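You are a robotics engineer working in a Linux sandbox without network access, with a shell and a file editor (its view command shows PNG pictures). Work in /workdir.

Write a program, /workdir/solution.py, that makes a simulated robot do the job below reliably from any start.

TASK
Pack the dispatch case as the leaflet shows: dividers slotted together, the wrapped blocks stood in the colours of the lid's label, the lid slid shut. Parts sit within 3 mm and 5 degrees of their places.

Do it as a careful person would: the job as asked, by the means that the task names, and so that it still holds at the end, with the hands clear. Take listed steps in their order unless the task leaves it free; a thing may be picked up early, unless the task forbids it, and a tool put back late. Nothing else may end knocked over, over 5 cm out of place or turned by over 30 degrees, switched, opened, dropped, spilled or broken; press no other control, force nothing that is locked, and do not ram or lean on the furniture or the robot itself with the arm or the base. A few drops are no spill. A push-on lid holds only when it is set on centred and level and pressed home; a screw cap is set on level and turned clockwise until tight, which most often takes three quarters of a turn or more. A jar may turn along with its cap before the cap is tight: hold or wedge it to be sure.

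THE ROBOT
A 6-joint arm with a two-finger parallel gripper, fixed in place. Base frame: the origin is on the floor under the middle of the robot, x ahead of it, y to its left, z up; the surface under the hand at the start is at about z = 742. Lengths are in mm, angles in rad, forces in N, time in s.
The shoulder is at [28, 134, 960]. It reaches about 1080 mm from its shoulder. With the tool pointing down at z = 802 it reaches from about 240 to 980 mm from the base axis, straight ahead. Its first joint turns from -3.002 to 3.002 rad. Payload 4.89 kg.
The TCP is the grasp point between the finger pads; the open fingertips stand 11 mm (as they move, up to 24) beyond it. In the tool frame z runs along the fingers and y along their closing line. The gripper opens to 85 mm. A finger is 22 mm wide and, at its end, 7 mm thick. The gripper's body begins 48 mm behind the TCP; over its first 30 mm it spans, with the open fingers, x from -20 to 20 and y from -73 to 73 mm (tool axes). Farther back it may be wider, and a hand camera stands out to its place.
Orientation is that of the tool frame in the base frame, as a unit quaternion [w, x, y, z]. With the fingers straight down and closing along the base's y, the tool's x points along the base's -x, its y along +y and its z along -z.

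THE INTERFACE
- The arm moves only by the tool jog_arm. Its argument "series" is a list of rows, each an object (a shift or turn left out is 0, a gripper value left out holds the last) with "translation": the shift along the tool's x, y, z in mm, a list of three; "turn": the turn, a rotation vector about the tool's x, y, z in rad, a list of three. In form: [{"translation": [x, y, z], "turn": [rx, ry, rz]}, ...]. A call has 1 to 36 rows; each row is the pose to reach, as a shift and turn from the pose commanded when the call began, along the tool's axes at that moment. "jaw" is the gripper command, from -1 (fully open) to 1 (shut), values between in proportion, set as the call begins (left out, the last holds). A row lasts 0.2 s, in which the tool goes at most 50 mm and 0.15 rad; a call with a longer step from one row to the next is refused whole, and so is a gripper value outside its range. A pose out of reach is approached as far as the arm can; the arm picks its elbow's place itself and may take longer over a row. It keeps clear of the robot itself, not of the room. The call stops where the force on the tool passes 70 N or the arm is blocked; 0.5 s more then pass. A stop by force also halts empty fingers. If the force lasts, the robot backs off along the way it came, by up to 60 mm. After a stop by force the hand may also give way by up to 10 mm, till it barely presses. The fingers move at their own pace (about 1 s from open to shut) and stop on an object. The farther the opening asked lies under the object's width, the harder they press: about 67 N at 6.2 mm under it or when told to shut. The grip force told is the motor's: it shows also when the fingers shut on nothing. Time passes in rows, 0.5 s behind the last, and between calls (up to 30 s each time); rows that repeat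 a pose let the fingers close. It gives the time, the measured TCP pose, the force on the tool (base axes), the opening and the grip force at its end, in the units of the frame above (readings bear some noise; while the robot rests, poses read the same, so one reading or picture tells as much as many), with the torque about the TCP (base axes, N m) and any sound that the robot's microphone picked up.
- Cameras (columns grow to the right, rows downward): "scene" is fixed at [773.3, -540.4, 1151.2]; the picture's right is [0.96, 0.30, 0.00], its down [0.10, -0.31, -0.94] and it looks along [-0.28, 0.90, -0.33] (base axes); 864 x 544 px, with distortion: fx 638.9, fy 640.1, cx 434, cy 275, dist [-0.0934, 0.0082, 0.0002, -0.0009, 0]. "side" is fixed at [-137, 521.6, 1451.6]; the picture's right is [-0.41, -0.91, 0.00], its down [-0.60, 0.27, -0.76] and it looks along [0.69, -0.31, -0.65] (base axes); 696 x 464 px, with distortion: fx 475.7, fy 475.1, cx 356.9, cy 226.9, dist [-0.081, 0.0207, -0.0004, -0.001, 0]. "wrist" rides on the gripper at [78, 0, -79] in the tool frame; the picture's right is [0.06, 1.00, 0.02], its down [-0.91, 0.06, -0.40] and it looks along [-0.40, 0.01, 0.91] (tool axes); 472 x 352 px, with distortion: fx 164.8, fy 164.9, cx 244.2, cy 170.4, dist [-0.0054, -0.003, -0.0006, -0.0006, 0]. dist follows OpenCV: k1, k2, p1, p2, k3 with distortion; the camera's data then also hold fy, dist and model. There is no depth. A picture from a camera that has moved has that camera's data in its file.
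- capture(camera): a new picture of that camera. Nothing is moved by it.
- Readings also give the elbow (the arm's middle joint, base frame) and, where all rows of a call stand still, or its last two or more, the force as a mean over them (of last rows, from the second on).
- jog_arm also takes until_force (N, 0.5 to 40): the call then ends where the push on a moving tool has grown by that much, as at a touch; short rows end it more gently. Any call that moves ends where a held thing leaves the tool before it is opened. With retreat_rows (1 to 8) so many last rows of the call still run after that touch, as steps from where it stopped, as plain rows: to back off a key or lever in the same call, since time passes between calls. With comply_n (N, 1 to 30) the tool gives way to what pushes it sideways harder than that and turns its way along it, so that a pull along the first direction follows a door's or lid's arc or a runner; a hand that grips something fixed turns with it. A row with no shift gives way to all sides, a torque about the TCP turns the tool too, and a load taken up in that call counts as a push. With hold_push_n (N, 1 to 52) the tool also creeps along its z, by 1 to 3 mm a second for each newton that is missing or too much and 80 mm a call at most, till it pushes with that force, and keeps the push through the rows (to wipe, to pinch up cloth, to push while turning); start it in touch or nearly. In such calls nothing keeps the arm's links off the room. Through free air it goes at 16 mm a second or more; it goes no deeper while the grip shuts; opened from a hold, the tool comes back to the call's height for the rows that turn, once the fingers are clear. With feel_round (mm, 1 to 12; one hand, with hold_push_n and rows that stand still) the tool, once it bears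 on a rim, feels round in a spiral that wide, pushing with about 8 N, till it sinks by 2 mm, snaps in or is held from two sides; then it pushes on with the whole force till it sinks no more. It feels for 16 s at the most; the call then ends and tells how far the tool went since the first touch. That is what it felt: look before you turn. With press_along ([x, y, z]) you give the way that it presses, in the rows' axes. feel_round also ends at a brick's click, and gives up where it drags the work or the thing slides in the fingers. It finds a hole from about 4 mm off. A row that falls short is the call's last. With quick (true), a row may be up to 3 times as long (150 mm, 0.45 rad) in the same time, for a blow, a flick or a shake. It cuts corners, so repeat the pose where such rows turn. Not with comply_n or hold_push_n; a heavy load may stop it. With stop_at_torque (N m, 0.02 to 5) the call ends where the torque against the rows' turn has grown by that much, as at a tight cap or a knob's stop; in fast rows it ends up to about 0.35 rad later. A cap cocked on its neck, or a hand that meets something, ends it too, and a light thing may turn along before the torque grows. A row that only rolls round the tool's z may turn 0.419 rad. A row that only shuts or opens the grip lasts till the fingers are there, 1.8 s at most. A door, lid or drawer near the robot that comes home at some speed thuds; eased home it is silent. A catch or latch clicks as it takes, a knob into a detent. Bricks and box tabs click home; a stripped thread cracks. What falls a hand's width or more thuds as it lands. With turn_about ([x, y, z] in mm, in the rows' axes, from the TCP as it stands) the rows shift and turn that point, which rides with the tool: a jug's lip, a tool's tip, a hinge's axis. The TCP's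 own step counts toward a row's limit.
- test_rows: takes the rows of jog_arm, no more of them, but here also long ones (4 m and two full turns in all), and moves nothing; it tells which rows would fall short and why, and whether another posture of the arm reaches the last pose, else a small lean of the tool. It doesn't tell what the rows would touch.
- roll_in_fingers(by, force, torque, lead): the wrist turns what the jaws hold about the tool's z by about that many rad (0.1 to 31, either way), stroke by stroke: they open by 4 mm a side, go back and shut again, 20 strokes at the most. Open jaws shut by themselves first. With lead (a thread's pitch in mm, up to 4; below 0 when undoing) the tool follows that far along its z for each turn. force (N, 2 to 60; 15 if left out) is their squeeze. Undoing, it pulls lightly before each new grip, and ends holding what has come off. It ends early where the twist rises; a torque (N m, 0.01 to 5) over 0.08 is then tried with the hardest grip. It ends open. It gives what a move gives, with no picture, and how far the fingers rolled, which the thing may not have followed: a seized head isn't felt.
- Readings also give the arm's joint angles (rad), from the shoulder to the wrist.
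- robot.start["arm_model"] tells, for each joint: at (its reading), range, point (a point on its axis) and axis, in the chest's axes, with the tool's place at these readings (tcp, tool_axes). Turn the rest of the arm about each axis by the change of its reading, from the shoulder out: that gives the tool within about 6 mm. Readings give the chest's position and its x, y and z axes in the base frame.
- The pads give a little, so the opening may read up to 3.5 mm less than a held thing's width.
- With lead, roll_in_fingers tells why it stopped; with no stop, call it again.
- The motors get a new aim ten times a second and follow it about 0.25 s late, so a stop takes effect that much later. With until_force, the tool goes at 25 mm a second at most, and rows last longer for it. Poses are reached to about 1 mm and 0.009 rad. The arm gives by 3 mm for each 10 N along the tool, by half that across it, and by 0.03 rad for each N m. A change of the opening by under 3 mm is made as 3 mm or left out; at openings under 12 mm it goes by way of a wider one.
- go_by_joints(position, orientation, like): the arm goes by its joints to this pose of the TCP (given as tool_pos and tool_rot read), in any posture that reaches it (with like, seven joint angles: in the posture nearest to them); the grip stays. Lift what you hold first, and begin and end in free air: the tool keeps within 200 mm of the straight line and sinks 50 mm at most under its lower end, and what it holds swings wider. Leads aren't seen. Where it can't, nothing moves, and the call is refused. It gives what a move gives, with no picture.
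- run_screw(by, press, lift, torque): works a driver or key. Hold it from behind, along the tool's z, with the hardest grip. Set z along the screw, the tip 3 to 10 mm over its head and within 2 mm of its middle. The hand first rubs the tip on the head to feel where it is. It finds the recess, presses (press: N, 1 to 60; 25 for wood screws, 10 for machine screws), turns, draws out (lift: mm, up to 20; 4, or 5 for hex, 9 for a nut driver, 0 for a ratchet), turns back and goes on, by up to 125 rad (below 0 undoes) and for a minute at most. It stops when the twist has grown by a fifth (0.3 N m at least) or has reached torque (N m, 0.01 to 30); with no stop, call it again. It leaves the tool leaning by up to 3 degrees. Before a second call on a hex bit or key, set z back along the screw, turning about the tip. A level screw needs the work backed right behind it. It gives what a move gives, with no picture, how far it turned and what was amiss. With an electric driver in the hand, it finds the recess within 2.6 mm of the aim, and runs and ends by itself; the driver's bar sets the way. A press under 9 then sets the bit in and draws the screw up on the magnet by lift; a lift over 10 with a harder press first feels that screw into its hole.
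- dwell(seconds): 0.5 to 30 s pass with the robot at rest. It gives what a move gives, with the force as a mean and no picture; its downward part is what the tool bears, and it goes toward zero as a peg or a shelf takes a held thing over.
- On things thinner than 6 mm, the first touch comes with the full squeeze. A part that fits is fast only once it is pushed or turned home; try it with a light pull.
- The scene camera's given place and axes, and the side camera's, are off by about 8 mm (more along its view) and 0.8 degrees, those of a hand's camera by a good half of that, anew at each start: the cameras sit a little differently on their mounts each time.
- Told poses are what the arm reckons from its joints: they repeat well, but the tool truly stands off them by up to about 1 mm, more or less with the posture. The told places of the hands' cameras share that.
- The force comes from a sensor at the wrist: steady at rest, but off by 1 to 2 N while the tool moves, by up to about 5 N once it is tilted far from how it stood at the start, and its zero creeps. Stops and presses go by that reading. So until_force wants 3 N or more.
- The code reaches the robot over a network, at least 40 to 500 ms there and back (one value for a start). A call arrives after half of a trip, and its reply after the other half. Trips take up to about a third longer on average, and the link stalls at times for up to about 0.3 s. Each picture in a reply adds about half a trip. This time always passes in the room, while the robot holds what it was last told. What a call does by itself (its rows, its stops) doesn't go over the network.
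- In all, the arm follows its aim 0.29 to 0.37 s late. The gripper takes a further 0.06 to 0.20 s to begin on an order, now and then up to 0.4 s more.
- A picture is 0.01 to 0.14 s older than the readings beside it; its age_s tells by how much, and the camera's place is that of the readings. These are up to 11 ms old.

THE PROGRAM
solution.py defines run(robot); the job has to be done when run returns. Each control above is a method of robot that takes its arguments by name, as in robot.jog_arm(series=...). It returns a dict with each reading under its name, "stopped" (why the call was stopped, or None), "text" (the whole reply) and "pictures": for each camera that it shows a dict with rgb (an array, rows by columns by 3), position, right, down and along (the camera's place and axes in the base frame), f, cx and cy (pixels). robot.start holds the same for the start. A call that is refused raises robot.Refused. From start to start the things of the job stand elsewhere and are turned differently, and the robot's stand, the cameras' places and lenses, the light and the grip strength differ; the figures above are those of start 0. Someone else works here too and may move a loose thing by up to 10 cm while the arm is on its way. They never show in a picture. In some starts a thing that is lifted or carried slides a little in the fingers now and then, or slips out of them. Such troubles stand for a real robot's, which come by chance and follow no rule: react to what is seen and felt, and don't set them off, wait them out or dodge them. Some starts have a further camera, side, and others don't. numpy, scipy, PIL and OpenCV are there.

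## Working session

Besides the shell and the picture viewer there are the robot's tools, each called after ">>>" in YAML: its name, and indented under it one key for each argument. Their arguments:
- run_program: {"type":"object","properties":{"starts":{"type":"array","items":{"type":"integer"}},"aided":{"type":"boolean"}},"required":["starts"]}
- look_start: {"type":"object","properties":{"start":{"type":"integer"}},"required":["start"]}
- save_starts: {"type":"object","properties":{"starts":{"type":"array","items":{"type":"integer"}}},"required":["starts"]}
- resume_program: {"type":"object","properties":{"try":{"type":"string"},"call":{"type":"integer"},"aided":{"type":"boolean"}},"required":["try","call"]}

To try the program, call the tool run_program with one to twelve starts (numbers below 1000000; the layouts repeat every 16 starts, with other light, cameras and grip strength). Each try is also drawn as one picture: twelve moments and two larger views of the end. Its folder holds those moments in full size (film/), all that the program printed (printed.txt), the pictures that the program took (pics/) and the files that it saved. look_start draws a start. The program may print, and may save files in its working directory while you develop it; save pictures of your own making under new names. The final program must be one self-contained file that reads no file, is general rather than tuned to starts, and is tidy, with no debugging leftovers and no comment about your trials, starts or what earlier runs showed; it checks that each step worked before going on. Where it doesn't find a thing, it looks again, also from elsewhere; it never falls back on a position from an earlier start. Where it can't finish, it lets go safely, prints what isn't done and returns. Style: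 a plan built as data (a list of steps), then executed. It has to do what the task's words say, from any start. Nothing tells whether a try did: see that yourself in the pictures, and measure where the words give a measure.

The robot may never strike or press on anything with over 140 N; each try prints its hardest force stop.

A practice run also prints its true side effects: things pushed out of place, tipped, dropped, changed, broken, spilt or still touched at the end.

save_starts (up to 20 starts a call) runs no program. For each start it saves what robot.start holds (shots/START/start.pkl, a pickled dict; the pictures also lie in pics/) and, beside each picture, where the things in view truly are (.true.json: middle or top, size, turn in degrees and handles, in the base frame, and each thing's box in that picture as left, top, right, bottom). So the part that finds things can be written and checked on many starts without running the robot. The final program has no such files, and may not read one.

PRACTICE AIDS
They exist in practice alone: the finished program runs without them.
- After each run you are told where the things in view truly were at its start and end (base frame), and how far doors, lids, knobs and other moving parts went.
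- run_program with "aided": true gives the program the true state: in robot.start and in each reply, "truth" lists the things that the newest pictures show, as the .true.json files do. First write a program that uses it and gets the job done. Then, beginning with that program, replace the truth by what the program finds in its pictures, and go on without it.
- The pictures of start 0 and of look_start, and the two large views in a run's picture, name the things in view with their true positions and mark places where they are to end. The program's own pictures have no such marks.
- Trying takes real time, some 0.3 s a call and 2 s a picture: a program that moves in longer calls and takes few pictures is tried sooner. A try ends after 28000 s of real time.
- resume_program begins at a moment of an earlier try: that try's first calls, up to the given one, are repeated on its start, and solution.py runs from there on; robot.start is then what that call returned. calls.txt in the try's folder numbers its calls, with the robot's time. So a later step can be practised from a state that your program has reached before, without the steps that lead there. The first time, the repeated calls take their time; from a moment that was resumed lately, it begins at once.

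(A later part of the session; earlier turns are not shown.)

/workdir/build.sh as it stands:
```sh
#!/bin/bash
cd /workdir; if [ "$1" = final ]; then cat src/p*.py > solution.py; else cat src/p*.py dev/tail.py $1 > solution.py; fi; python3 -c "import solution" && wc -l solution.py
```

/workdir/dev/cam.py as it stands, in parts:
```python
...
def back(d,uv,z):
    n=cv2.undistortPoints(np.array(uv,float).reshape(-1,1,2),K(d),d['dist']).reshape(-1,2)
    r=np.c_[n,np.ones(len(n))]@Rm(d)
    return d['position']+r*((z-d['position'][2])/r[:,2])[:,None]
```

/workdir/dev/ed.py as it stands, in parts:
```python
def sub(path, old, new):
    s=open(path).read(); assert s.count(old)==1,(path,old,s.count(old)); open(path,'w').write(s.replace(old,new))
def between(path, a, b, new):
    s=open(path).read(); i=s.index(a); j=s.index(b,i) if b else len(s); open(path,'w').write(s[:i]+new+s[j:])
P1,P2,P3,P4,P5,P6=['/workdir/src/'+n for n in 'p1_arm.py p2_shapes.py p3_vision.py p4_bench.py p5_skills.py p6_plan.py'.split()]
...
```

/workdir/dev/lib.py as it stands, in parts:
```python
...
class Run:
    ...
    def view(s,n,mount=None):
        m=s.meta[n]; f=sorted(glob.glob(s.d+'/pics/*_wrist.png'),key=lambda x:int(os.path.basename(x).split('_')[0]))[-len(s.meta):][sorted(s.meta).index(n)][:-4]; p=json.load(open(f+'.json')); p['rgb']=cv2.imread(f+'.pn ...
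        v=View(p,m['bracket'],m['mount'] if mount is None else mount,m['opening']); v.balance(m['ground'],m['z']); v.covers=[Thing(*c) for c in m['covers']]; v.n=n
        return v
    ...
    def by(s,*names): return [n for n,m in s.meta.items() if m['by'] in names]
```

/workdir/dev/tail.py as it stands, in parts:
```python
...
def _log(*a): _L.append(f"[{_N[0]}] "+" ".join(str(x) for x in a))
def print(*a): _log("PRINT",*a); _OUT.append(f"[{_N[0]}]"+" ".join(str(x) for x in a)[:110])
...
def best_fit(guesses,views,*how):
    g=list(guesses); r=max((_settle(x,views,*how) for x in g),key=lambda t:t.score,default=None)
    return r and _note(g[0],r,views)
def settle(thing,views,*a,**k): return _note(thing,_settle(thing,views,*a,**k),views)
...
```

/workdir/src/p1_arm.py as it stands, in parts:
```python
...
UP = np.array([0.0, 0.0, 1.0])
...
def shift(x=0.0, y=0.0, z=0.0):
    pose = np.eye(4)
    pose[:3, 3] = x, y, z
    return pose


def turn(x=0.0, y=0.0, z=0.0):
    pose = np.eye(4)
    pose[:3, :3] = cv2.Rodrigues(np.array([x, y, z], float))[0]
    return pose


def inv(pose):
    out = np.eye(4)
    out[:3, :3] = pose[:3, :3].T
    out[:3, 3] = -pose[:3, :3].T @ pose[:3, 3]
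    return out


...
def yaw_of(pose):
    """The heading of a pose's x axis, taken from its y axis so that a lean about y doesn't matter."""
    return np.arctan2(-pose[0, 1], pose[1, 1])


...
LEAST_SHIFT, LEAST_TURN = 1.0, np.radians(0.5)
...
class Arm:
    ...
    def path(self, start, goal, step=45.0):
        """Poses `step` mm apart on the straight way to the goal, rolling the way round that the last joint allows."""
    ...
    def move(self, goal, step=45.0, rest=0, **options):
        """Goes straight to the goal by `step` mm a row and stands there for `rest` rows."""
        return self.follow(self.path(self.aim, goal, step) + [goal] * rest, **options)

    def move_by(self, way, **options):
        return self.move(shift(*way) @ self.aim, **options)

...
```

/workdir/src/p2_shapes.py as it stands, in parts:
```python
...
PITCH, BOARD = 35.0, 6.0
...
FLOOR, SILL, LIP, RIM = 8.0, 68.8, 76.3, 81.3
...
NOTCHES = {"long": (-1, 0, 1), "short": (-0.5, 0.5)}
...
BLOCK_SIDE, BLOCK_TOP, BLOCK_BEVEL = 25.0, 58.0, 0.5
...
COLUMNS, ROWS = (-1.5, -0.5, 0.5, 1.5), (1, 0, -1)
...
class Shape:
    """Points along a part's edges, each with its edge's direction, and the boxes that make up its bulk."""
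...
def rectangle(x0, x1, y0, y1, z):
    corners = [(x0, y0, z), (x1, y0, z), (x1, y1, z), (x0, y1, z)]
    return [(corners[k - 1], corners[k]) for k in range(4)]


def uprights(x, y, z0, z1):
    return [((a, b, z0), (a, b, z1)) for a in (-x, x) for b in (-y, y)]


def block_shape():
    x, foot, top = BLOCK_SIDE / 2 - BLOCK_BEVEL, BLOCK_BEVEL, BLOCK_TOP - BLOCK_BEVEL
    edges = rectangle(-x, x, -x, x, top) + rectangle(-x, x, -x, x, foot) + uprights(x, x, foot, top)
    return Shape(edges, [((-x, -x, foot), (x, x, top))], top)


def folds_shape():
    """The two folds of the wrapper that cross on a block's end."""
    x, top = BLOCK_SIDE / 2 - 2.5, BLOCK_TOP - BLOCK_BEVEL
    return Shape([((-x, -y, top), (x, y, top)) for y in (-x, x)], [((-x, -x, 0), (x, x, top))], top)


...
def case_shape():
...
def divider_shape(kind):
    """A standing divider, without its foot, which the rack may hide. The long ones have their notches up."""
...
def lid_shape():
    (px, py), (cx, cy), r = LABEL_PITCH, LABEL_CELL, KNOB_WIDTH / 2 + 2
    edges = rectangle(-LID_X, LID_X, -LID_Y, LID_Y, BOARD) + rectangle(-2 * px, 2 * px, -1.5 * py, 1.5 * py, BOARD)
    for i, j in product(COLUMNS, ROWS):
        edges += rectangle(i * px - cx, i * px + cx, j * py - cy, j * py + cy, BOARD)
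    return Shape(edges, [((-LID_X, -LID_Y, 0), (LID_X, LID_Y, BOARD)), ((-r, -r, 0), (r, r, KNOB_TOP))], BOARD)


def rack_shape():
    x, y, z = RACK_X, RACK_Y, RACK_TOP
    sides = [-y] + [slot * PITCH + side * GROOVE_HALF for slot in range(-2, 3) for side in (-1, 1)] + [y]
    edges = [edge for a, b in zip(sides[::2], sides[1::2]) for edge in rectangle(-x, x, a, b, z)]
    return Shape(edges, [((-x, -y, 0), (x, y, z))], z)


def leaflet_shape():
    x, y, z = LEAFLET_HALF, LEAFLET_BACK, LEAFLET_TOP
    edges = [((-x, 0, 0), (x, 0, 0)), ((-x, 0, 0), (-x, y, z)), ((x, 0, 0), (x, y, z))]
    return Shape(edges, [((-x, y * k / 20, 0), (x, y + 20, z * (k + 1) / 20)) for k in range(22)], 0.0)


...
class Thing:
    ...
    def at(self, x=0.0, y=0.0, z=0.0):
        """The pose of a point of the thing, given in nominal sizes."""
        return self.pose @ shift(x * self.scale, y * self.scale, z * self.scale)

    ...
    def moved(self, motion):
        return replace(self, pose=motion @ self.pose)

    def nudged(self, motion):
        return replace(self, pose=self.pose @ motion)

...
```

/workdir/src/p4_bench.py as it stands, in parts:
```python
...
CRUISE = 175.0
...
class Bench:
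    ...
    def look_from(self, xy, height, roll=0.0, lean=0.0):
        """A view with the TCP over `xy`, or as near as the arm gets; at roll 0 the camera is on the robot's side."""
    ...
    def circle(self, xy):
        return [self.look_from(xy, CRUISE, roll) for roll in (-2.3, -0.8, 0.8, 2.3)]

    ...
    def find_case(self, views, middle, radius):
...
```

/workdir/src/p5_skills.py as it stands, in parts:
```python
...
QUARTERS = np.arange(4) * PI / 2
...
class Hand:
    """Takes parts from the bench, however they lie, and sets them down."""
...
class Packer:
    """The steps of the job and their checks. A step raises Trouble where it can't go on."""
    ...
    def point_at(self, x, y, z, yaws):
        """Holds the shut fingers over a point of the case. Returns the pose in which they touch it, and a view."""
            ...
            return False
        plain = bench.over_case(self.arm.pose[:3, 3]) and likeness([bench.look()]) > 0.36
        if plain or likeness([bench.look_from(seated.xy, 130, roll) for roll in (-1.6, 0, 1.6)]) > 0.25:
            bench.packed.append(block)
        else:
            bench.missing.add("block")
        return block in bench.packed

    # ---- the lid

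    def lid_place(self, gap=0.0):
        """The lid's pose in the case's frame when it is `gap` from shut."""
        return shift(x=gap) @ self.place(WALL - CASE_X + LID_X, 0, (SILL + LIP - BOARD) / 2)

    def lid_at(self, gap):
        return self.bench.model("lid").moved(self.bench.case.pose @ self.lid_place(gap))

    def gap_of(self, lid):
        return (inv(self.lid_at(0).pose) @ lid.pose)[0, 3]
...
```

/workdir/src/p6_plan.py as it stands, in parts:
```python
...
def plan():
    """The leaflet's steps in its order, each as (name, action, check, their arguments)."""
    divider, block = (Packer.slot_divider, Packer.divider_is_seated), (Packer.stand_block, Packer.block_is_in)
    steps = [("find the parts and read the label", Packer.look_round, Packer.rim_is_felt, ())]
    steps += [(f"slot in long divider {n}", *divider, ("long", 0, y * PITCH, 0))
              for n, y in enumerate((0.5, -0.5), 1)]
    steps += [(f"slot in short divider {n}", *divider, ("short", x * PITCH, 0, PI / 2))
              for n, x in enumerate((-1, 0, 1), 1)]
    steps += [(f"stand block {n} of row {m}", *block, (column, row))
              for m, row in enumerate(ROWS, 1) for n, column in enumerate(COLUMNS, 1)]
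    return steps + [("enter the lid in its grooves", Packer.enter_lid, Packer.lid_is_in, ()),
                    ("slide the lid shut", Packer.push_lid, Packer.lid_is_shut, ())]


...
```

>>> resume_program:
  try: "038_start3016"
  call: 308
  aided: true

```text
start 3016: the program ran to its end; ended at 691 s after 76 calls; force stops 0; side effects: the hand isn't clear of case body; picture: runs/042_start3016/film.png
truly, at the start (base frame, mm): dispatch case middle [575.0, 199.0, 776.0], turned -79.0 degrees; long divider middle [577.0, 419.0, 756.0], turned -88.0 degrees; long divider middle [613.0, 420.0, 756.0], turned -88.0 degrees; short divider middle [469.0, 415.0, 756.0], turned -88.0 degrees; short divider middle [505.0, 416.0, 756.0], turned -88.0 degrees; short divider middle [541.0, 418.0, 756.0], turned -88.0 degrees; copper wrapped block middle [556.0, -70.0, 765.0], turned 5.0 degrees; silver wrapped block middle [602.0, 23.0, 765.0], turned -61.0 degrees; dark wrapped block middle [652.0, 53.0, 765.0], turned 88.0 degrees; silver wrapped block middle [505.0, -88.0, 765.0], turned -123.0 degrees; dark wrapped block middle [444.0, 1.0, 765.0], turned -84.0 degrees; copper wrapped block middle [461.0, 47.0, 765.0], turned -2.0 degrees; copper wrapped block middle [696.0, -78.0, 765.0], turned 142.0 degrees; dark wrapped block middle [533.0, 23.0, 765.0], turned -87.0 degrees; silver wrapped block middle [408.0, -60.0, 765.0], turned -39.0 degrees; dark wrapped block middle [392.0, -204.0, 765.0], turned -35.0 degrees
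truly, at the end (base frame, mm): dispatch case middle [576.0, 198.0, 776.0], turned -79.0 degrees; long divider middle [594.0, 202.0, 760.0], turned 101.0 degrees; long divider middle [559.0, 195.0, 760.0], turned 101.0 degrees; short divider middle [583.0, 163.0, 760.0], turned -169.0 degrees; short divider middle [570.0, 234.0, 760.0], turned -168.0 degrees; short divider middle [576.0, 198.0, 760.0], turned -169.0 degrees; copper wrapped block middle [556.0, -70.0, 765.0], turned 5.0 degrees; silver wrapped block middle [622.0, 153.0, 772.0], turned -77.0 degrees; dark wrapped block middle [615.0, 188.0, 772.0], turned 101.0 degrees; silver wrapped block middle [609.0, 223.0, 772.0], turned -78.0 degrees; dark wrapped block middle [444.0, 1.0, 765.0], turned -84.0 degrees; copper wrapped block middle [461.0, 47.0, 765.0], turned -2.0 degrees; copper wrapped block middle [601.0, 259.0, 772.0], turned -169.0 degrees; dark wrapped block middle [533.0, 23.0, 765.0], turned -87.0 degrees; silver wrapped block middle [408.0, -60.0, 765.0], turned -39.0 degrees; dark wrapped block middle [392.0, -204.0, 765.0], turned -35.0 degrees
8 -6 [0.0, 0.1, 1.1, 2.4, 2.8] ([621, 152, 772], 6) ([621, 152, 772], 0)
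8 -3 [0.8, 0.7, 1.6, 1.1] ([621, 152, 772], 0) ([621, 152, 772], -1)
8 3 [0.8, 0.7, 1.1, 3.0, 5.4, 5.4] ([621, 152, 772], -1) ([622, 153, 772], 2)
0 -4 [0.1, 0.1, 1.0, 2.6, 3.3] ([614, 188, 772], 4) ([614, 188, 772], 0)
0 -3 [0.3, 0.4, 1.5, 2.6, 4.9, 5.3] ([614, 188, 772], 0) ([614, 188, 772], -2)
8 3 [0.7, 0.6, 1.7, 2.6] ([614, 188, 772], -2) ([615, 188, 772], 0)
8 4 [21.5, 20.5] ([600, 259, 772], 1) ([601, 259, 772], 0)
8 -4 [21.5, 22.2] ([601, 259, 772], 0) ([601, 259, 772], 0)
```

```bash
cd /workdir && sed -n 60,209p src/p2_shapes.py | grep -n -A22 "def hand_points"; grep -n -B1 -A75 "^class Thing" src/p2_shapes.py | cut -d- -f2- | cut -c1-130; grep -n -A62 "^def settle" src/p3_vision.py | cut -d- -f2-
```

```text
@dataclass(eq=False)
135:class Thing:
    kind: str
    pose: np.ndarray
    scale: float = 1.0
    score: float = 0.0
    colour: str = ""
    fallen: bool = False

    @property
    def shape(self):
        return (FALLEN_SHAPES if self.fallen else SHAPES)[self.kind]

    @property
    def middle(self):
        """The pose of the thing's middle in its own frame."""
        return shift(*self.shape.boxes[0].mean(0) * self.scale)

    @property
    def centre(self):
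        return (self.pose @ self.middle)[:3, 3]

    @property
    def xy(self):
        return self.pose[:2, 3]

    def at(self, x=0.0, y=0.0, z=0.0):
        """The pose of a point of the thing, given in nominal sizes."""
        return self.pose @ shift(x * self.scale, y * self.scale, z * self.scale)

    def points(self, nominal):
        return apply(self.pose, np.asarray(nominal, float) * self.scale)

    def outline(self):
        return self.points(self.shape.points[::2])

    def flipped(self):
        return self.nudged(self.middle @ turn(x=PI) @ inv(self.middle))

    def twins(self):
        """The thing in all the poses in which it looks the same."""
        ends, period = ([self, self.flipped()], PI / 2) if self.kind == "block" else ([self], PI)
        return [end.nudged(turn(z=yaw)) for end in ends for yaw in np.arange(0, 2 * PI, period)]

    def resting(self, up):
        """The thing set down over the origin, with its own axis `up` pointing up."""
        low, high = self.shape.boxes[0] * self.scale
        height = np.abs(up) @ (high - low) / 2 + low[2]
        righting = turn(x=PI) if up[2] < 0 else turn(*np.cross(up, UP) * PI / 2)
        return replace(self, pose=shift(z=height) @ righting @ inv(self.middle), fallen=up[2] < 1)

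    def may_be(self, other):
        single = self.kind in ("case", "lid", "leaflet")
        apart = np.linalg.norm(self.centre - other.centre)
        return (self.kind, self.fallen) == (other.kind, other.fallen) and (single or apart < 24)

    def moved(self, motion):
        return replace(self, pose=motion @ self.pose)

    def nudged(self, motion):
        return replace(self, pose=self.pose @ motion)

    def distances(self, points):
        """How far the points are from the thing; below 0 inside it."""
        local, boxes = apply(inv(self.pose), points), self.shape.boxes[:, :, None] * self.scale
        out = np.maximum(boxes[:, 0] - local, local - boxes[:, 1])
        return (np.linalg.norm(np.maximum(out, 0), axis=2) + np.minimum(out.max(2), 0)).min(0)

    def hides(self, eye, points, margin=-0.3):
        """Which of the points the thing covers, seen from `eye`."""
        eye, points = (apply(inv(self.pose), p) / self.scale for p in (eye, points))
        boxes = self.shape.boxes + np.array([[-margin], [margin]])
        hits = (boxes[:, :, None] - eye) / (points - eye + 1e-9)
        enter, leave = hits.min(1).max(2), hits.max(1).min(2)
        return ((enter < leave) & (enter < 1) & (leave > 0)).any(0)

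175:def settle(thing, views, spread=(6, 6, 0, 0, 0, 0.15, 0), reaches=(4, 2.5, 1.5), pivot=np.eye(4)):
    """The thing, fitted to the views. `spread` frees its x, y, z, its turns about them at `pivot`, and its scale."""
    spread = np.array(spread, float)
    free = spread > 0

    def placed(x):
        d = np.zeros(7)
        d[free] = x
        pose = thing.pose @ pivot @ shift(*d[:3]) @ turn(*d[3:6]) @ inv(pivot)
        return replace(thing, pose=pose, scale=thing.scale + d[6])

    cameras = [view.pose for view in views]
    x, score = fit(views, lambda x: product([placed(x)], cameras), spread[free], reaches)
    return replace(placed(x), score=score)


def surest_first(things):
    return sorted(things, key=lambda thing: -thing.score)


def best_fit(guesses, views, *how):
    return max((settle(guess, views, *how) for guess in guesses), key=lambda thing: thing.score, default=None)


def calibrate(mount, sightings, reaches):
    """Fits the camera's mount, the bench's height, the scale and the things' places to (thing, view) pairs."""
    things = list({id(thing): thing for thing, _ in sightings}.values())

    def mounted(x):
        return mount @ shift(*x[:3]) @ turn(*x[3:6])

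    def placed(x):
        return [replace(thing, pose=thing.pose @ shift(a, b, x[6]) @ turn(z=c), scale=thing.scale + x[7])
                for thing, (a, b, c) in zip(things, x[8:].reshape(-1, 3))]

    def arrange(x):
        moved, correction = placed(x), mounted(x)
        return [(moved[things.index(thing)], view.told @ correction) for thing, view in sightings]

    spread = [4, 4, 4, 0.01, 0.01, 0.01, 10, 0.03] + [10, 10, 0.05] * len(things)
    x, score = fit([view for _, view in sightings], arrange, spread, reaches)
    for thing, moved in zip(things, placed(x)):
        thing.pose, thing.scale = moved.pose, moved.scale
    mount[:] = mounted(x)
    return score


def plane_grid(middle, radius, z, cell):
    ticks = np.arange(-int(radius / cell), int(radius / cell) + 1) * cell
    x, y = np.meshgrid(middle[0] + ticks, middle[1] + ticks)
    return np.dstack([x, y, np.full_like(x, z)])


def edge_field(views, grid, cover):
    """The edges that the views agree on in a level plane, as complex numbers of twice the edge normal's angle."""
    total, count = np.zeros(grid.shape[:2], np.complex64), np.zeros(grid.shape[:2], np.float32)
    for view in views:
        colours, seen = view.colours(grid)
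        if cover:
            seen &= ~cover.hides(view.pose[:3, 3], grid.reshape(-1, 3), 2.0).reshape(seen.shape)
        seen = cv2.erode(seen.astype(np.uint8), np.ones((3, 3), np.uint8))
        way = grid - view.pose[:3, 3]
        weight = seen * np.minimum(1.0, 300 ** 2 * np.abs(way[..., 2]) / np.linalg.norm(way, axis=2) ** 3)
```

```bash
cd /workdir; grep -h -B3 -A20 "^def hand_points" src/*.py; sed -n 1,174p src/p3_vision.py
```

```text
@lru_cache
def hand_points(opening):
    """Points all over the hand, its camera and the wrist, in the tool frame."""
    boxes = [((20, 100), (-25, 25), (-115, -70)), ((-62, -30), (-25, 25), (-120, -73)),
             ((-45, 45), (-45, 45), (-300, -120))]
    hulls = hand_hulls(opening) + [np.array(list(product(*box))) for box in boxes]
    lines = [np.linspace(a, b, 5) for hull in hulls for a, b in combinations(hull, 2)]
    return np.unique(np.vstack(lines).round(1), axis=0)


def told_pose(picture):
    pose = shift(*picture["position"])
    pose[:3, :3] = Rotation.from_matrix(np.array([picture["right"], picture["down"], picture["along"]]).T).as_matrix()
    return pose


class View:
    """A hand camera picture. `bracket` is the camera's told pose on the tool; the shared `mount` corrects it."""

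    def __init__(self, picture, bracket, mount, opening):
        self.told, self.mount = told_pose(picture), mount
        self.tool = self.told @ inv(bracket)

# ---------------------------------------------------------------- pictures

def hand_hulls(opening):
    """The hand as convex solids in the tool frame, each given by its corners."""
    half, tip = opening / 2, fingertip(opening)
    sections = [[(11, half, tip), (11, half + 7, tip), (8, half + 14, tip - 8), (11, half, tip - 46),
                 (8, half + 15, tip - 46)],
                [(14, half, tip - 40), (14, half + 35, tip - 46), (14, 72, -62), (14, 75, -85), (20, 4, -85),
                 (20, half, tip - 60)],
                [(20, 0, -48), (20, 20, -48), (38, 0, -85), (38, 45, -85)]]
    return [np.array([(a * x, b * y, z) for x, y, z in section for a in (-1, 1)])
            for section in sections for b in (-1, 1)]


@lru_cache
def hand_points(opening):
    """Points all over the hand, its camera and the wrist, in the tool frame."""
    boxes = [((20, 100), (-25, 25), (-115, -70)), ((-62, -30), (-25, 25), (-120, -73)),
             ((-45, 45), (-45, 45), (-300, -120))]
    hulls = hand_hulls(opening) + [np.array(list(product(*box))) for box in boxes]
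    lines = [np.linspace(a, b, 5) for hull in hulls for a, b in combinations(hull, 2)]
    return np.unique(np.vstack(lines).round(1), axis=0)


def told_pose(picture):
    pose = shift(*picture["position"])
    pose[:3, :3] = Rotation.from_matrix(np.array([picture["right"], picture["down"], picture["along"]]).T).as_matrix()
    return pose


class View:
    """A hand camera picture. `bracket` is the camera's told pose on the tool; the shared `mount` corrects it."""

    def __init__(self, picture, bracket, mount, opening):
        self.told, self.mount = told_pose(picture), mount
        self.tool = self.told @ inv(bracket)
        self.focal = np.array([picture["f"], picture.get("fy", picture["f"])])
        self.centre = np.array([picture["cx"], picture["cy"]])
        self.dist = np.array(picture.get("dist", np.zeros(5)), float)
        self.rgb = np.asarray(picture["rgb"], np.float32)
        self.covers, self.ground = [], np.zeros(3)
        hand = np.zeros(self.rgb.shape[:2], np.uint8)
        for hull in hand_hulls(opening):
            local = apply(inv(self.pose) @ self.tool, hull)
            corners = local[:, :2] / np.maximum(local[:, 2:], 3.0) * self.focal + self.centre
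            cv2.fillConvexPoly(hand, cv2.convexHull(corners.round().astype(np.int32)), 1)
        self.free = cv2.dilate(hand, np.ones((7, 7), np.uint8)) == 0
        self.free[:3] = self.free[-3:] = self.free[:, :3] = self.free[:, -3:] = False

    @property
    def pose(self):
        return self.told @ self.mount

    def moved(self, motion):
        view = copy(self)
        view.told = motion @ self.told
        return view

    def pixels(self, local):
        """Where points given in the camera's frame fall in the picture."""
        depth = np.maximum(local[..., 2], np.hypot(local[..., 0], local[..., 1]) / 2.6 + 1e-6)
        x, y = local[..., 0] / depth, local[..., 1] / depth
        k1, k2, p1, p2, k3 = self.dist
        r2 = x * x + y * y
        radial = 1 + r2 * (k1 + r2 * (k2 + r2 * k3))
        u = x * radial + 2 * p1 * x * y + p2 * (r2 + 2 * x * x)
        v = y * radial + 2 * p2 * x * y + p1 * (r2 + 2 * y * y)
        return np.stack([u, v], -1) * self.focal + self.centre

    def shows(self, local):
        """Pixels of points in the camera's frame, and which of them are in the picture and clear of the hand."""
        uv = self.pixels(local)
        rows, columns = self.free.shape
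        seen = self.free[np.clip(uv[..., 1] + 0.5, 0, rows - 1).astype(int),
                         np.clip(uv[..., 0] + 0.5, 0, columns - 1).astype(int)]
        return uv, seen & (np.hypot(local[..., 0], local[..., 1]) < 1.7 * local[..., 2])

    def colours(self, points):
        """The colours at points in the base frame (an array of rows by columns), and which points are seen."""
        uv, seen = self.shows(apply(inv(self.pose), points))
        return cv2.remap(self.rgb, uv.astype(np.float32), None, cv2.INTER_LINEAR, None, cv2.BORDER_REPLICATE), seen

    def tones(self, points):
        """Like `colours`, but as logarithms and against the colour of the bench top."""
        colours, seen = self.colours(points)
        return np.log(colours + 10) - self.ground, seen

    def balance(self, ground, z):
        """Takes the commonest colour near `ground` for that of the bench top: the exposure varies."""
        self.ground = ground
        tones, seen = self.tones(plane_grid(self.pose[:2, 3], 300, z, 6))
        tones, mode = np.vstack([tones[seen], np.zeros((20, 3))]), np.zeros(3)
        for _ in range(8):
            off = tones - mode
            weights = np.exp(-0.5 * ((off - 0.7 * off.mean(1, keepdims=True)) ** 2).sum(1) / 0.06 ** 2)
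            mode = weights @ tones / weights.sum()
        self.ground = ground + mode

    def smooth(self, uv):
        return np.stack([map_coordinates(self.rgb[..., c], [uv[..., 1], uv[..., 0]], order=3, prefilter=False,
                                         mode="nearest") for c in range(3)], -1)

    def edges_near(self, uv, normals, reach):
        """For each pixel the offset along its normal to the likeliest edge within reach, and that edge's contrast."""
        steps = np.arange(-reach - 1, reach + 1.01, 0.5)
        at, aside = uv[:, None] + normals[:, None] * steps[:, None], normals[:, None, ::-1] * (0.5, -0.5)
        left, right = self.smooth(at + aside), self.smooth(at - aside)
        profile = (left + right) / 2
        slope = np.linalg.norm(profile[:, 2:] - profile[:, :-2], axis=2)
        before, here, after = slope[:, :-2], slope[:, 1:-1], slope[:, 2:]
        offsets = steps[2:-2] + 0.25 * (after - before) / np.maximum(2 * here - before - after, 1e-6)
        askew = np.linalg.norm(left - right, axis=2)[:, 2:-2]
        contrast = np.sqrt(np.maximum(0, here ** 2 - 4 * askew ** 2)) / (1.5 + 0.025 * profile[:, 2:-2].mean(2))
        contrast *= (here >= before) & (here > after)
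        best = (contrast / (contrast + 3) * np.exp(-0.5 * (steps[2:-2] / reach) ** 2)).argmax(1)
        rows = np.arange(len(uv))
        return np.clip(offsets[rows, best], -reach, reach), contrast[rows, best]


# ---------------------------------------------------------------- fitting shapes to pictures

class Match:
    """The edges found in one view near those that a thing would show."""

    def __init__(self, view, thing, camera, reach):
        points = thing.points(thing.shape.points)
        local = apply(inv(camera), points)
        uv, seen = view.shows(local)
        along = view.pixels(local + thing.shape.directions @ (inv(camera) @ thing.pose)[:3, :3].T) - uv
        length = np.linalg.norm(along, axis=1)
        seen &= ~thing.hides(camera[:3, 3], points) & (length > 0.1)
        for cover in view.covers:
            if not cover.may_be(thing):
                seen &= ~cover.hides(camera[:3, 3], points, 2.0)
        self.view, self.nominal = view, thing.shape.points[seen]
        self.normals = along[seen, ::-1] * (1, -1) / length[seen, None]
        self.offsets, contrast = view.edges_near(uv[seen], self.normals, reach)
        self.found = uv[seen] + self.normals * self.offsets[:, None]
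        self.share = np.minimum(1.0, length[seen] / 0.6)
        self.weights = self.share * contrast ** 2 / (contrast ** 2 + 1)

    def misses(self, thing, camera):
        uv = self.view.pixels(apply(inv(camera) @ thing.pose, self.nominal * thing.scale))
        return ((uv - self.found) * self.normals).sum(1)


def fit(views, arrange, spread, reaches):
    """Finds the parameters with which things best lie on the edges in the views.

    `arrange(x)` gives a (thing, camera pose) for each view; `spread` is how far each parameter may be from 0.
    Returns the parameters and the share of the things' edges that the views bear out.
    """
    spread = np.array(spread, float)
    x = np.zeros(len(spread))
    for reach in reaches:
        matches = [Match(view, *placed, reach) for view, placed in zip(views, arrange(x))]
        weights = np.concatenate([m.weights for m in matches])

        def misses(at):
            return np.concatenate([m.misses(*placed) for m, placed in zip(matches, arrange(at))])

        start = misses(x)
        slopes = np.array([(misses(x + d) - start) / 1e-3 for d in np.diag(spread) * 1e-3]).T
        change = np.zeros(len(x))
        for width in reach * np.array([1.0, 0.5, 0.3, 0.25, 0.25]):
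            trust = 4 * weights / (1 + ((start + slopes @ change) / width) ** 2)
            normal = slopes.T @ (slopes * trust[:, None]) + np.eye(len(x))
            change = -np.linalg.solve(normal, slopes.T @ (trust * start) + x / spread)
        x = x + change * spread
    borne = weights * np.exp(-0.5 * (misses(x) / 0.7) ** 2)
    return x, borne.sum() / (sum(m.share.sum() for m in matches) + 5)
```

```bash
cd /workdir && cat dev/lib.py dev/ed.py dev/mkresume.py | cut -c1-260; grep -h -A14 "def look(\|def look_from\|def check_case\|def things" src/p4_bench.py
```

```text
import glob,sys,time,pickle
sys.path.insert(0,'/workdir/dev')
for f in sorted(glob.glob('/workdir/src/p*.py')): exec(compile(open(f).read(),f,'exec'))
from mont import mont
np.set_printoptions(precision=2,suppress=True,linewidth=200)
def draw(view,things,k=2,mask=True):
    im=cv2.resize(view.rgb[...,::-1].astype('u1'),None,fx=k,fy=k,interpolation=cv2.INTER_CUBIC)
    if mask:
        m=cv2.resize(view.free.astype('u1'),None,fx=k,fy=k); cv2.drawContours(im,cv2.findContours(m,cv2.RETR_LIST,1)[0],-1,(255,0,0),1)
    for t in things:
        P=t.points(t.shape.points); uv,s=view.shows(apply(inv(view.pose),P)); s&=~t.hides(view.pose[:3,3],P)
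        for u in ((uv[s]+.5)*k-.5).round().astype(int): cv2.circle(im,tuple(map(int,u)),0 if k<3 else 1,(0,255,0),-1)
    return im
def desc(t): return f"{t.kind} {t.colour} {t.pose[:3,3]} yaw {np.degrees(yaw_of(t.pose)):.1f} s {t.scale:.3f} sc {t.score:.2f}"
def load7(s):
    C=pickle.load(open('/workdir/dev/cal.pkl','rb'))
    T,log=pickle.load(open(f'/workdir/runs/007_start{s}/data.pkl','rb'))
    mount,lp,cp,sc=C[s]; br=inv(log[0][2])@told_pose(log[0][1])
    V=[View(p,br,mount,op) for tag,p,tool,op,aim in log]
    lid,case=Thing('lid',lp,sc),Thing('case',cp,sc)
    ring=lid.points([[(*(unit(a)*(115,95)),0) for a in np.linspace(0,2*PI,60)]])
    g=np.median(np.vstack([t[k] for t,k in (v.tones(ring) for v in V[:1]+V[10:14])]),0)
    for v in V: v.balance(g,cp[2,3]); v.covers=[case]
    return T,V,lid,case
import json,os
class Run:
    def __init__(s,name):
        s.d=f'/workdir/runs/{name}'; s.meta,s.fits=pickle.load(open(s.d+'/views.pkl','rb'))
    def view(s,n,mount=None):
        m=s.meta[n]; f=sorted(glob.glob(s.d+'/pics/*_wrist.png'),key=lambda x:int(os.path.basename(x).split('_')[0]))[-len(s.meta):][sorted(s.meta).index(n)][:-4]; p=json.load(open(f+'.json')); p['rgb']=cv2.imread(f+'.png')[...,::-1]
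        v=View(p,m['bracket'],m['mount'] if mount is None else mount,m['opening']); v.balance(m['ground'],m['z']); v.covers=[Thing(*c) for c in m['covers']]; v.n=n
        return v
    def things(s,n): return [Thing(k,p,sc,score,*r) for m,k,p,sc,score,by,*r in s.fits if m==n]
    def by(s,*names): return [n for n,m in s.meta.items() if m['by'] in names]
def sub(path, old, new):
    s=open(path).read(); assert s.count(old)==1,(path,old,s.count(old)); open(path,'w').write(s.replace(old,new))
def between(path, a, b, new):
    s=open(path).read(); i=s.index(a); j=s.index(b,i) if b else len(s); open(path,'w').write(s[:i]+new+s[j:])
P1,P2,P3,P4,P5,P6=['/workdir/src/'+n for n in 'p1_arm.py p2_shapes.py p3_vision.py p4_bench.py p5_skills.py p6_plan.py'.split()]
TAIL='/workdir/dev/tail.py'
# mkresume.py RUN "step name" [last step name] -> dev/resume.py ; prints call
import sys,pickle,base64,zlib
S,_=pickle.load(open(f'/workdir/runs/{sys.argv[1]}/states.pkl','rb'))
name=[k for k in S if sys.argv[2] in k][0]; n,blob=S[name]; count=int(sys.argv[3]) if len(sys.argv)>3 else 99
open('/workdir/dev/resume.py','w').write(f'''
import base64 as _b64, zlib as _zl
def _unflat(x):
    if isinstance(x,tuple) and x and x[0]=='THING': return Thing(**x[1])
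    if isinstance(x,list): return [_unflat(y) for y in x]
    if isinstance(x,dict): return {{k:_unflat(v) for k,v in x.items()}}
    return x
def _init(self,robot):
    d=_unflat(_pickle.loads(_zl.decompress(_b64.b64decode({base64.b64encode(zlib.compress(blob))!r}))))
    a=self.arm=Arm.__new__(Arm); a.robot=robot; a.shoulder=d.pop('shoulder'); a.aim=d.pop('aim'); a.read(robot.dwell(seconds=0.5))
    b=self.bench=Bench.__new__(Bench); g=d.pop('gridmid'); b.__dict__.update(d); b.robot=robot; b.arm=a; b.grid=plane_grid(g[:2],620,g[2],5)
    self.hand=Hand(b); self.seen_in_cell=False
Packer.__init__=_init
_plan2=plan
def plan():
    s=_plan2(); i=[x[0] for x in s].index({name!r}); return s[i:i+{count}]
''')
print(name,n)
    def things(self, *ignored):
        """All known things but the ignored ones; what is packed goes with the case."""
        known = [self.case, self.leaflet, self.rack] + self.loose
        things = [thing for thing in known if thing and thing not in ignored]
        return things + [part.moved(self.case.pose) for part in self.packed if self.case in things]

    def over_case(self, point):
        return all(np.abs(apply(inv(self.case.pose), point)[:2]) < np.multiply((CASE_X, CASE_Y), self.scale))

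    def forget(self, *parts):
        self.loose = [part for part in self.loose if part not in parts]

    # ---- room to move

    def bulk(self, tool, opening):
--
    def look(self):
        picture = self.robot.capture(camera="wrist")["pictures"]["wrist"]
        view = View(picture, self.bracket, self.mount, self.arm.opening)
        view.balance(self.ground, self.z)
        view.covers = self.things(self.leaflet)
        view.covers += [self.held.moved(view.tool)] if self.held else []
        return view

    def look_from(self, xy, height, roll=0.0, lean=0.0):
        """A view with the TCP over `xy`, or as near as the arm gets; at roll 0 the camera is on the robot's side."""
        pose = pointing_down(*xy, self.z + height, self.arm.bearing(xy) + PI + roll, lean)
        pose = self.arm.nearer(pose, min(0.0, np.linalg.norm(xy - self.arm.shoulder[:2]) - LEAST_REACH))
        if self.held:
            pose[2, 3] = max(pose[2, 3], self.cruise(pose))
        self.travel(self.arm.within_reach(pose, 30))
        return self.look()

    def circle(self, xy):
        return [self.look_from(xy, CRUISE, roll) for roll in (-2.3, -0.8, 0.8, 2.3)]

    def sweep(self, wide=False):
        """Views all along the bench, from in front of the leaflet."""
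        middle = apply(inv(self.leaflet.pose), self.case.pose[:3, 3])[0]
--
    def check_case(self, view, least=0.6):
        """Follows small shifts of the case."""
        guesses = [self.case.nudged(shift(x, y)) for x, y in ((0, 0), (7, 0), (-7, 0), (0, 7), (0, -7))]
        case = best_fit(guesses, [view], (5, 5, 0, 0, 0, 0.05, 0), (6, 3, 2, 1.5))
        if case.score < least:
            raise Trouble("the case is not where it was")
        self.case = case

    # ---- the first look round

    def spot_lid(self):
        """Looks for the lid from high up, first where the scene camera points."""
        scene = self.robot.start["pictures"]["scene"]
        eye, along = np.array(scene["position"]), np.array(scene["along"])
        bearing = self.arm.bearing(eye + along * (self.z + 60 - eye[2]) / along[2])
```

```bash
cd /workdir/dev && grep -n "^SHAPES" -A3 ../src/p2_shapes.py; grep -n "^CRUISE\|CRUISE =" ../src/*.py; cat > t_yaw.py <<'EOF'
from lib import *
from multiprocessing import Pool
x, top = BLOCK_SIDE / 2 - BLOCK_BEVEL, BLOCK_TOP - BLOCK_BEVEL; f=x-2
folds=[((-f, -y, top), (f, y, top)) for y in (-f, f)]; box=[((-x,-x,0),(x,x,top))]
VAR={'block':SHAPES['block'],'end':Shape(rectangle(-x,x,-x,x,top)+folds,box,top),'sq':Shape(rectangle(-x,x,-x,x,top),box,top),'endup':Shape(rectangle(-x,x,-x,x,top)+folds+uprights(x,x,33,top),box,top)}
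def job(name):
    R=Run(name); ns=R.by('block_is_in')[-4:]; V=[R.view(n) for n in ns]
    case=[c for c in V[-1].covers if c.kind=='case'][0]; out={}
    for k,sh in VAR.items():
        SHAPES['block']=sh; r=[]
        for row in (1,0):
            for col in COLUMNS:
                b=Thing('block',case.at(col*PITCH,row*PITCH,FLOOR),case.scale)
                s=settle(b,V,(2,2,0,0,0,0.2,0),(3,2,1.5)); r.append(np.degrees(yaw_of(inv(b.pose)@s.pose)))
        out[k]=np.array(r)
    return out
names=[os.path.basename(d) for d in sorted(glob.glob('/workdir/runs/038_*')+glob.glob('/workdir/runs/037_*'))]
res=Pool(8).map(job,names)
for k in VAR:
    print(k,res[2][k].round(1)); o=np.concatenate([r[k] for i,r in enumerate(res) if i!=2]); print('   rms',o.std().round(2),np.sort(abs(o))[-5:])
EOF
python3 t_yaw.py
```

```text
129:SHAPES = {"case": case_shape(), "lid": lid_shape(), "block": block_shape(), "folds": folds_shape(),
130-          "rack": rack_shape(), "leaflet": leaflet_shape(), **{kind: divider_shape(kind) for kind in NOTCHES}}
131-FALLEN_SHAPES = {**SHAPES, **{kind: fallen_divider_shape(kind) for kind in NOTCHES}}
132-
../src/p4_bench.py:6:CRUISE = 175.0
block [-1.1  0.6  6.5  4.5 -1.1 -1.5  0.3  0.8]
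   rms 1.09 [2.23 2.34 2.45 3.25 3.64]
end [-0.2 -0.   3.4  4.5  0.8 -0.9  0.1 -0.7]
   rms 1.09 [1.98 2.2  3.02 3.52 3.53]
sq [-0.1  0.2  3.9  4.4  0.4 -1.   0.1 -0.4]
   rms 0.89 [1.99 2.02 2.05 2.35 2.68]
endup [-1.3  0.7  6.   4.5 -0.3 -1.4  0.3  0.8]
   rms 1.19 [2.36 3.1  3.58 3.71 3.8 ]
```

```bash
cd /workdir && grep -h -A44 "def bulk" src/p4_bench.py; grep -n "circle(" src/*.py
```

```text
    def bulk(self, tool, opening):
        """Points all over the hand and the wrist joints."""
        joints = self.arm.wrist(tool)[:, None] + JOINT_BALL
        return np.vstack([apply(tool, hand_points(round(opening))), *joints])

    def load(self, tool):
        """Points all over the hand as it is now and what it holds."""
        points = self.bulk(tool, self.arm.opening)
        return np.vstack([points, self.held.moved(tool).outline()]) if self.held else points

    def clearance(self, points, *ignored):
        """How far the points keep from the known things."""
        return min(thing.distances(points).min() for thing in self.things(*ignored))

    def crowding(self, points):
        """How deep the points may reach into things that are no part of the job."""
        cells = (points[:, 1::-1] - self.grid[0, 0, 1::-1]) / (self.grid[0, 1, 0] - self.grid[0, 0, 0])
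        heights = map_coordinates(self.heights, cells.T, order=0, mode="nearest")
        return (heights - np.abs(points[:, 2] - self.z)).max(initial=0.0)

    def free_spots(self, radius, count=10):
        """Places of the bare bench, well within reach, that leave the most room round a part of that radius."""
        cells = self.grid.reshape(-1, 3)
        room = cv2.distanceTransform(np.uint8(self.heights == 0), cv2.DIST_L2, 5).ravel() * 5
        room = np.min([room] + [thing.distances(cells + 4 * UP) for thing in self.things()], axis=0)
        cost = np.linalg.norm(cells[:, :2] - self.arm.aim[:2, 3], axis=1) - 15 * np.minimum(room - radius, 45)
        cost += 20 * np.maximum(0, np.abs(np.linalg.norm(cells[:, :2] - self.arm.shoulder[:2], axis=1) - 650) - 190)
        cost += sum(5 * np.maximum(0, 200 - np.linalg.norm(cells - place, axis=1)) for place in self.keep_free)
        spots = []
        for _ in range(count):
            spots.append(cells[cost.argmin()])
            cost[np.linalg.norm(cells - spots[-1], axis=1) < 30] = np.inf
        return spots

    def cruise(self, *tools):
        """The height of the TCP at which the hand, turned as in any of these poses, passes over everything."""
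        hang = max(tool[2, 3] - self.load(tool)[:, 2].min() for tool in tools)
        top = max([self.z + RIM] + [part.outline()[:, 2].max() for part in self.loose])
        return max(self.z + CRUISE, top + hang + 20)

    def rise(self):
        for _ in range(2):
            lack = self.cruise(self.arm.aim) - self.arm.aim[2, 3]
            if lack > 1:
                self.arm.move(self.arm.within_reach(shift(z=lack) @ self.arm.aim), step=25)
src/p3_vision.py:271:        cv2.circle(best, (int(at[1]), int(at[0])), 7, -1, -1)
src/p4_bench.py:141:    def circle(self, xy):
src/p4_bench.py:220:        views = self.circle(guesses[0].centre[:2])
src/p4_bench.py:255:            near, site = self.circle(place), shift(*place, self.z + 40) @ turn(z=yaw_of(self.case.pose))
```

```bash
cd /workdir && grep -h -A22 "def travel" src/p4_bench.py; cat > dev/e12.py <<'EOF'
from ed import *
sub(P2,'''def folds_shape():''','''def end_shape():
    """A block's upper end alone."""
    x, top = BLOCK_SIDE / 2 - BLOCK_BEVEL, BLOCK_TOP - BLOCK_BEVEL
    return Shape(rectangle(-x, x, -x, x, top), [((-x, -x, 0), (x, x, top))], top)


def folds_shape():''')
between(P2,'SHAPES = {"case"','FALLEN_SHAPES =','''SHAPES = {"case": case_shape(), "lid": lid_shape(), "rack": rack_shape(), "leaflet": leaflet_shape(),
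          "block": block_shape(), "end": end_shape(), "folds": folds_shape(),
          **{kind: divider_shape(kind) for kind in NOTCHES}}
''')
sub(P4,'''    def circle(self, xy):
        return [self.look_from(xy, CRUISE, roll)''','''    def circle(self, xy, height=CRUISE):
        return [self.look_from(xy, height, roll)''')
sub(P5,'''    # ---- the lid

''','''    def turned_blocks(self, limit):
        """The packed blocks that are seen to stand turned in their cells by more than the limit, each with its turn."""
        bench = self.bench
        views = bench.circle(bench.case.xy, 130)
        bench.find_case(views, bench.case.xy, 100)
        for view in views:
            view.covers = [bench.case]

        def turn_of(block):
            end = replace(block, kind="end").moved(bench.case.pose)
            guesses = [end.nudged(turn(z=yaw)) for yaw in (0, -0.08, 0.08)]
            return yaw_of(inv(end.pose) @ best_fit(guesses, views, (2, 2, 0, 0, 0, 0.2, 0), (3, 2, 1.5)).pose)

        turns = {block: turn_of(block) for block in bench.packed if block.kind == "block"}
        return {block: by for block, by in turns.items() if abs(by) > limit}

    def square_blocks(self):
        """A block may spin as it drops into its cell: the fingertips are set lightly on its top and turn it back."""
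        arm = self.arm
        for block, by in self.turned_blocks(np.radians(3)).items():
            x, y = block.xy / block.scale
            contact, _ = self.point_at(0.93 * x, y, FLOOR + BLOCK_TOP, QUARTERS[1::2])     # clear of the end walls
            start = arm.aim
            if arm.move(shift(z=2) @ contact, step=3, rest=3, until_force=4):
                free = arm.force[2]
                while arm.force[2] - free < 1.8 and arm.aim[2, 3] > contact[2, 3] - 4:
                    arm.move_by(-LEAST_SHIFT * UP, rest=3)
                arm.move(arm.aim @ turn(z=by), rest=3)
            arm.move(start, step=10)

    def blocks_are_square(self):
        return not self.turned_blocks(np.radians(4.5))

    # ---- the lid

''')
sub(P6,'''    return steps + [("enter the lid''','''    return steps + [("square the blocks in their cells", Packer.square_blocks, Packer.blocks_are_square, ()),
                    ("enter the lid''')
EOF
cd dev && python3 e12.py && cd .. && grep -h -A16 "def find_case" src/p4_bench.py; cat > dev/spin.py <<'EOF'
# fault injection: lets blocks go turned
import os as _os
_RNG=np.random.default_rng(int.from_bytes(_os.urandom(4),'big'))
_lg=Hand.let_go
def _let_go(self,*a,**k):
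    spin=_sys._getframe(1).f_code.co_name=='stand_block' and _RNG.random()<0.6
    if spin:
        by=_RNG.choice([-1,1])*_RNG.uniform(2,7); _log('INJECT',round(by,1)); self.arm.move(self.arm.aim@turn(z=np.radians(by)),rest=3)
    _lg(self,*a,**k)
    if spin: self.arm.move_by(15*UP)
Hand.let_go=_let_go
_plan3=plan
def plan(): return _plan3()[:-2]
EOF
./build.sh dev/spin.py
```

```text
    def travel(self, goal, **options):
        """Goes up, across and down to the goal, keeping in front of the leaflet."""
        arm = self.arm
        level = self.cruise(arm.aim, *arm.path(arm.aim, goal))
        start, over = (arm.within_reach(shift(z=max(0.0, level - pose[2, 3])) @ pose) for pose in (arm.aim, goal))
        for back in range(0, 160, 30):
            corners = [start, arm.nearer(start, back), arm.nearer(over, back), over]
            if all(map(self.passable, arm.path(*corners[1:3]))):
                break
        across = [pose for a, b in zip(corners, corners[1:]) for pose in arm.path(a, b)]
        if not arm.follow(arm.path(arm.aim, start, 25) + across + arm.path(over, goal, 25) + [goal], **options):
            raise Trouble("the arm was stopped on its way")

    # ---- looking

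    def look(self):
        picture = self.robot.capture(camera="wrist")["pictures"]["wrist"]
        view = View(picture, self.bracket, self.mount, self.arm.opening)
        view.balance(self.ground, self.z)
        view.covers = self.things(self.leaflet)
        view.covers += [self.held.moved(view.tool)] if self.held else []
        return view

    def find_case(self, views, middle, radius):
        guesses = candidates(self.model("case"), views, middle, radius, self.z, 3, cell=3, period=2 * PI)
        guesses += [guess.nudged(turn(z=PI)) for guess in guesses]
        if self.packed:     # under the lid, its two ends look alike
            guesses = [guess for guess in guesses if guess.pose[:, 0] @ self.case.pose[:, 0] > 0]
        case = best_fit(filter(None, guesses + [self.case]), views)
        if not case or case.score < 0.4:
            raise Trouble("the case is not to be seen")
        self.case = case
        for view in views:
            view.covers = [cover for cover in view.covers if cover.kind != "case"] + [case]

    @staticmethod
    def fit_leaflet(foot, views, shifts, scales):
        """The leaflet, made as long as all good fits together: a printed border can pass for one of its ends."""
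        guesses = [replace(foot.nudged(shift(x=along)), scale=scale) for along, scale in product(shifts, scales)]
        fits = [settle(guess, views, (30, 8, 0, 0, 0, 0.04, 0.1), (16, 10, 6, 3, 1.5)) for guess in [foot] + guesses]
2065 solution.py
```

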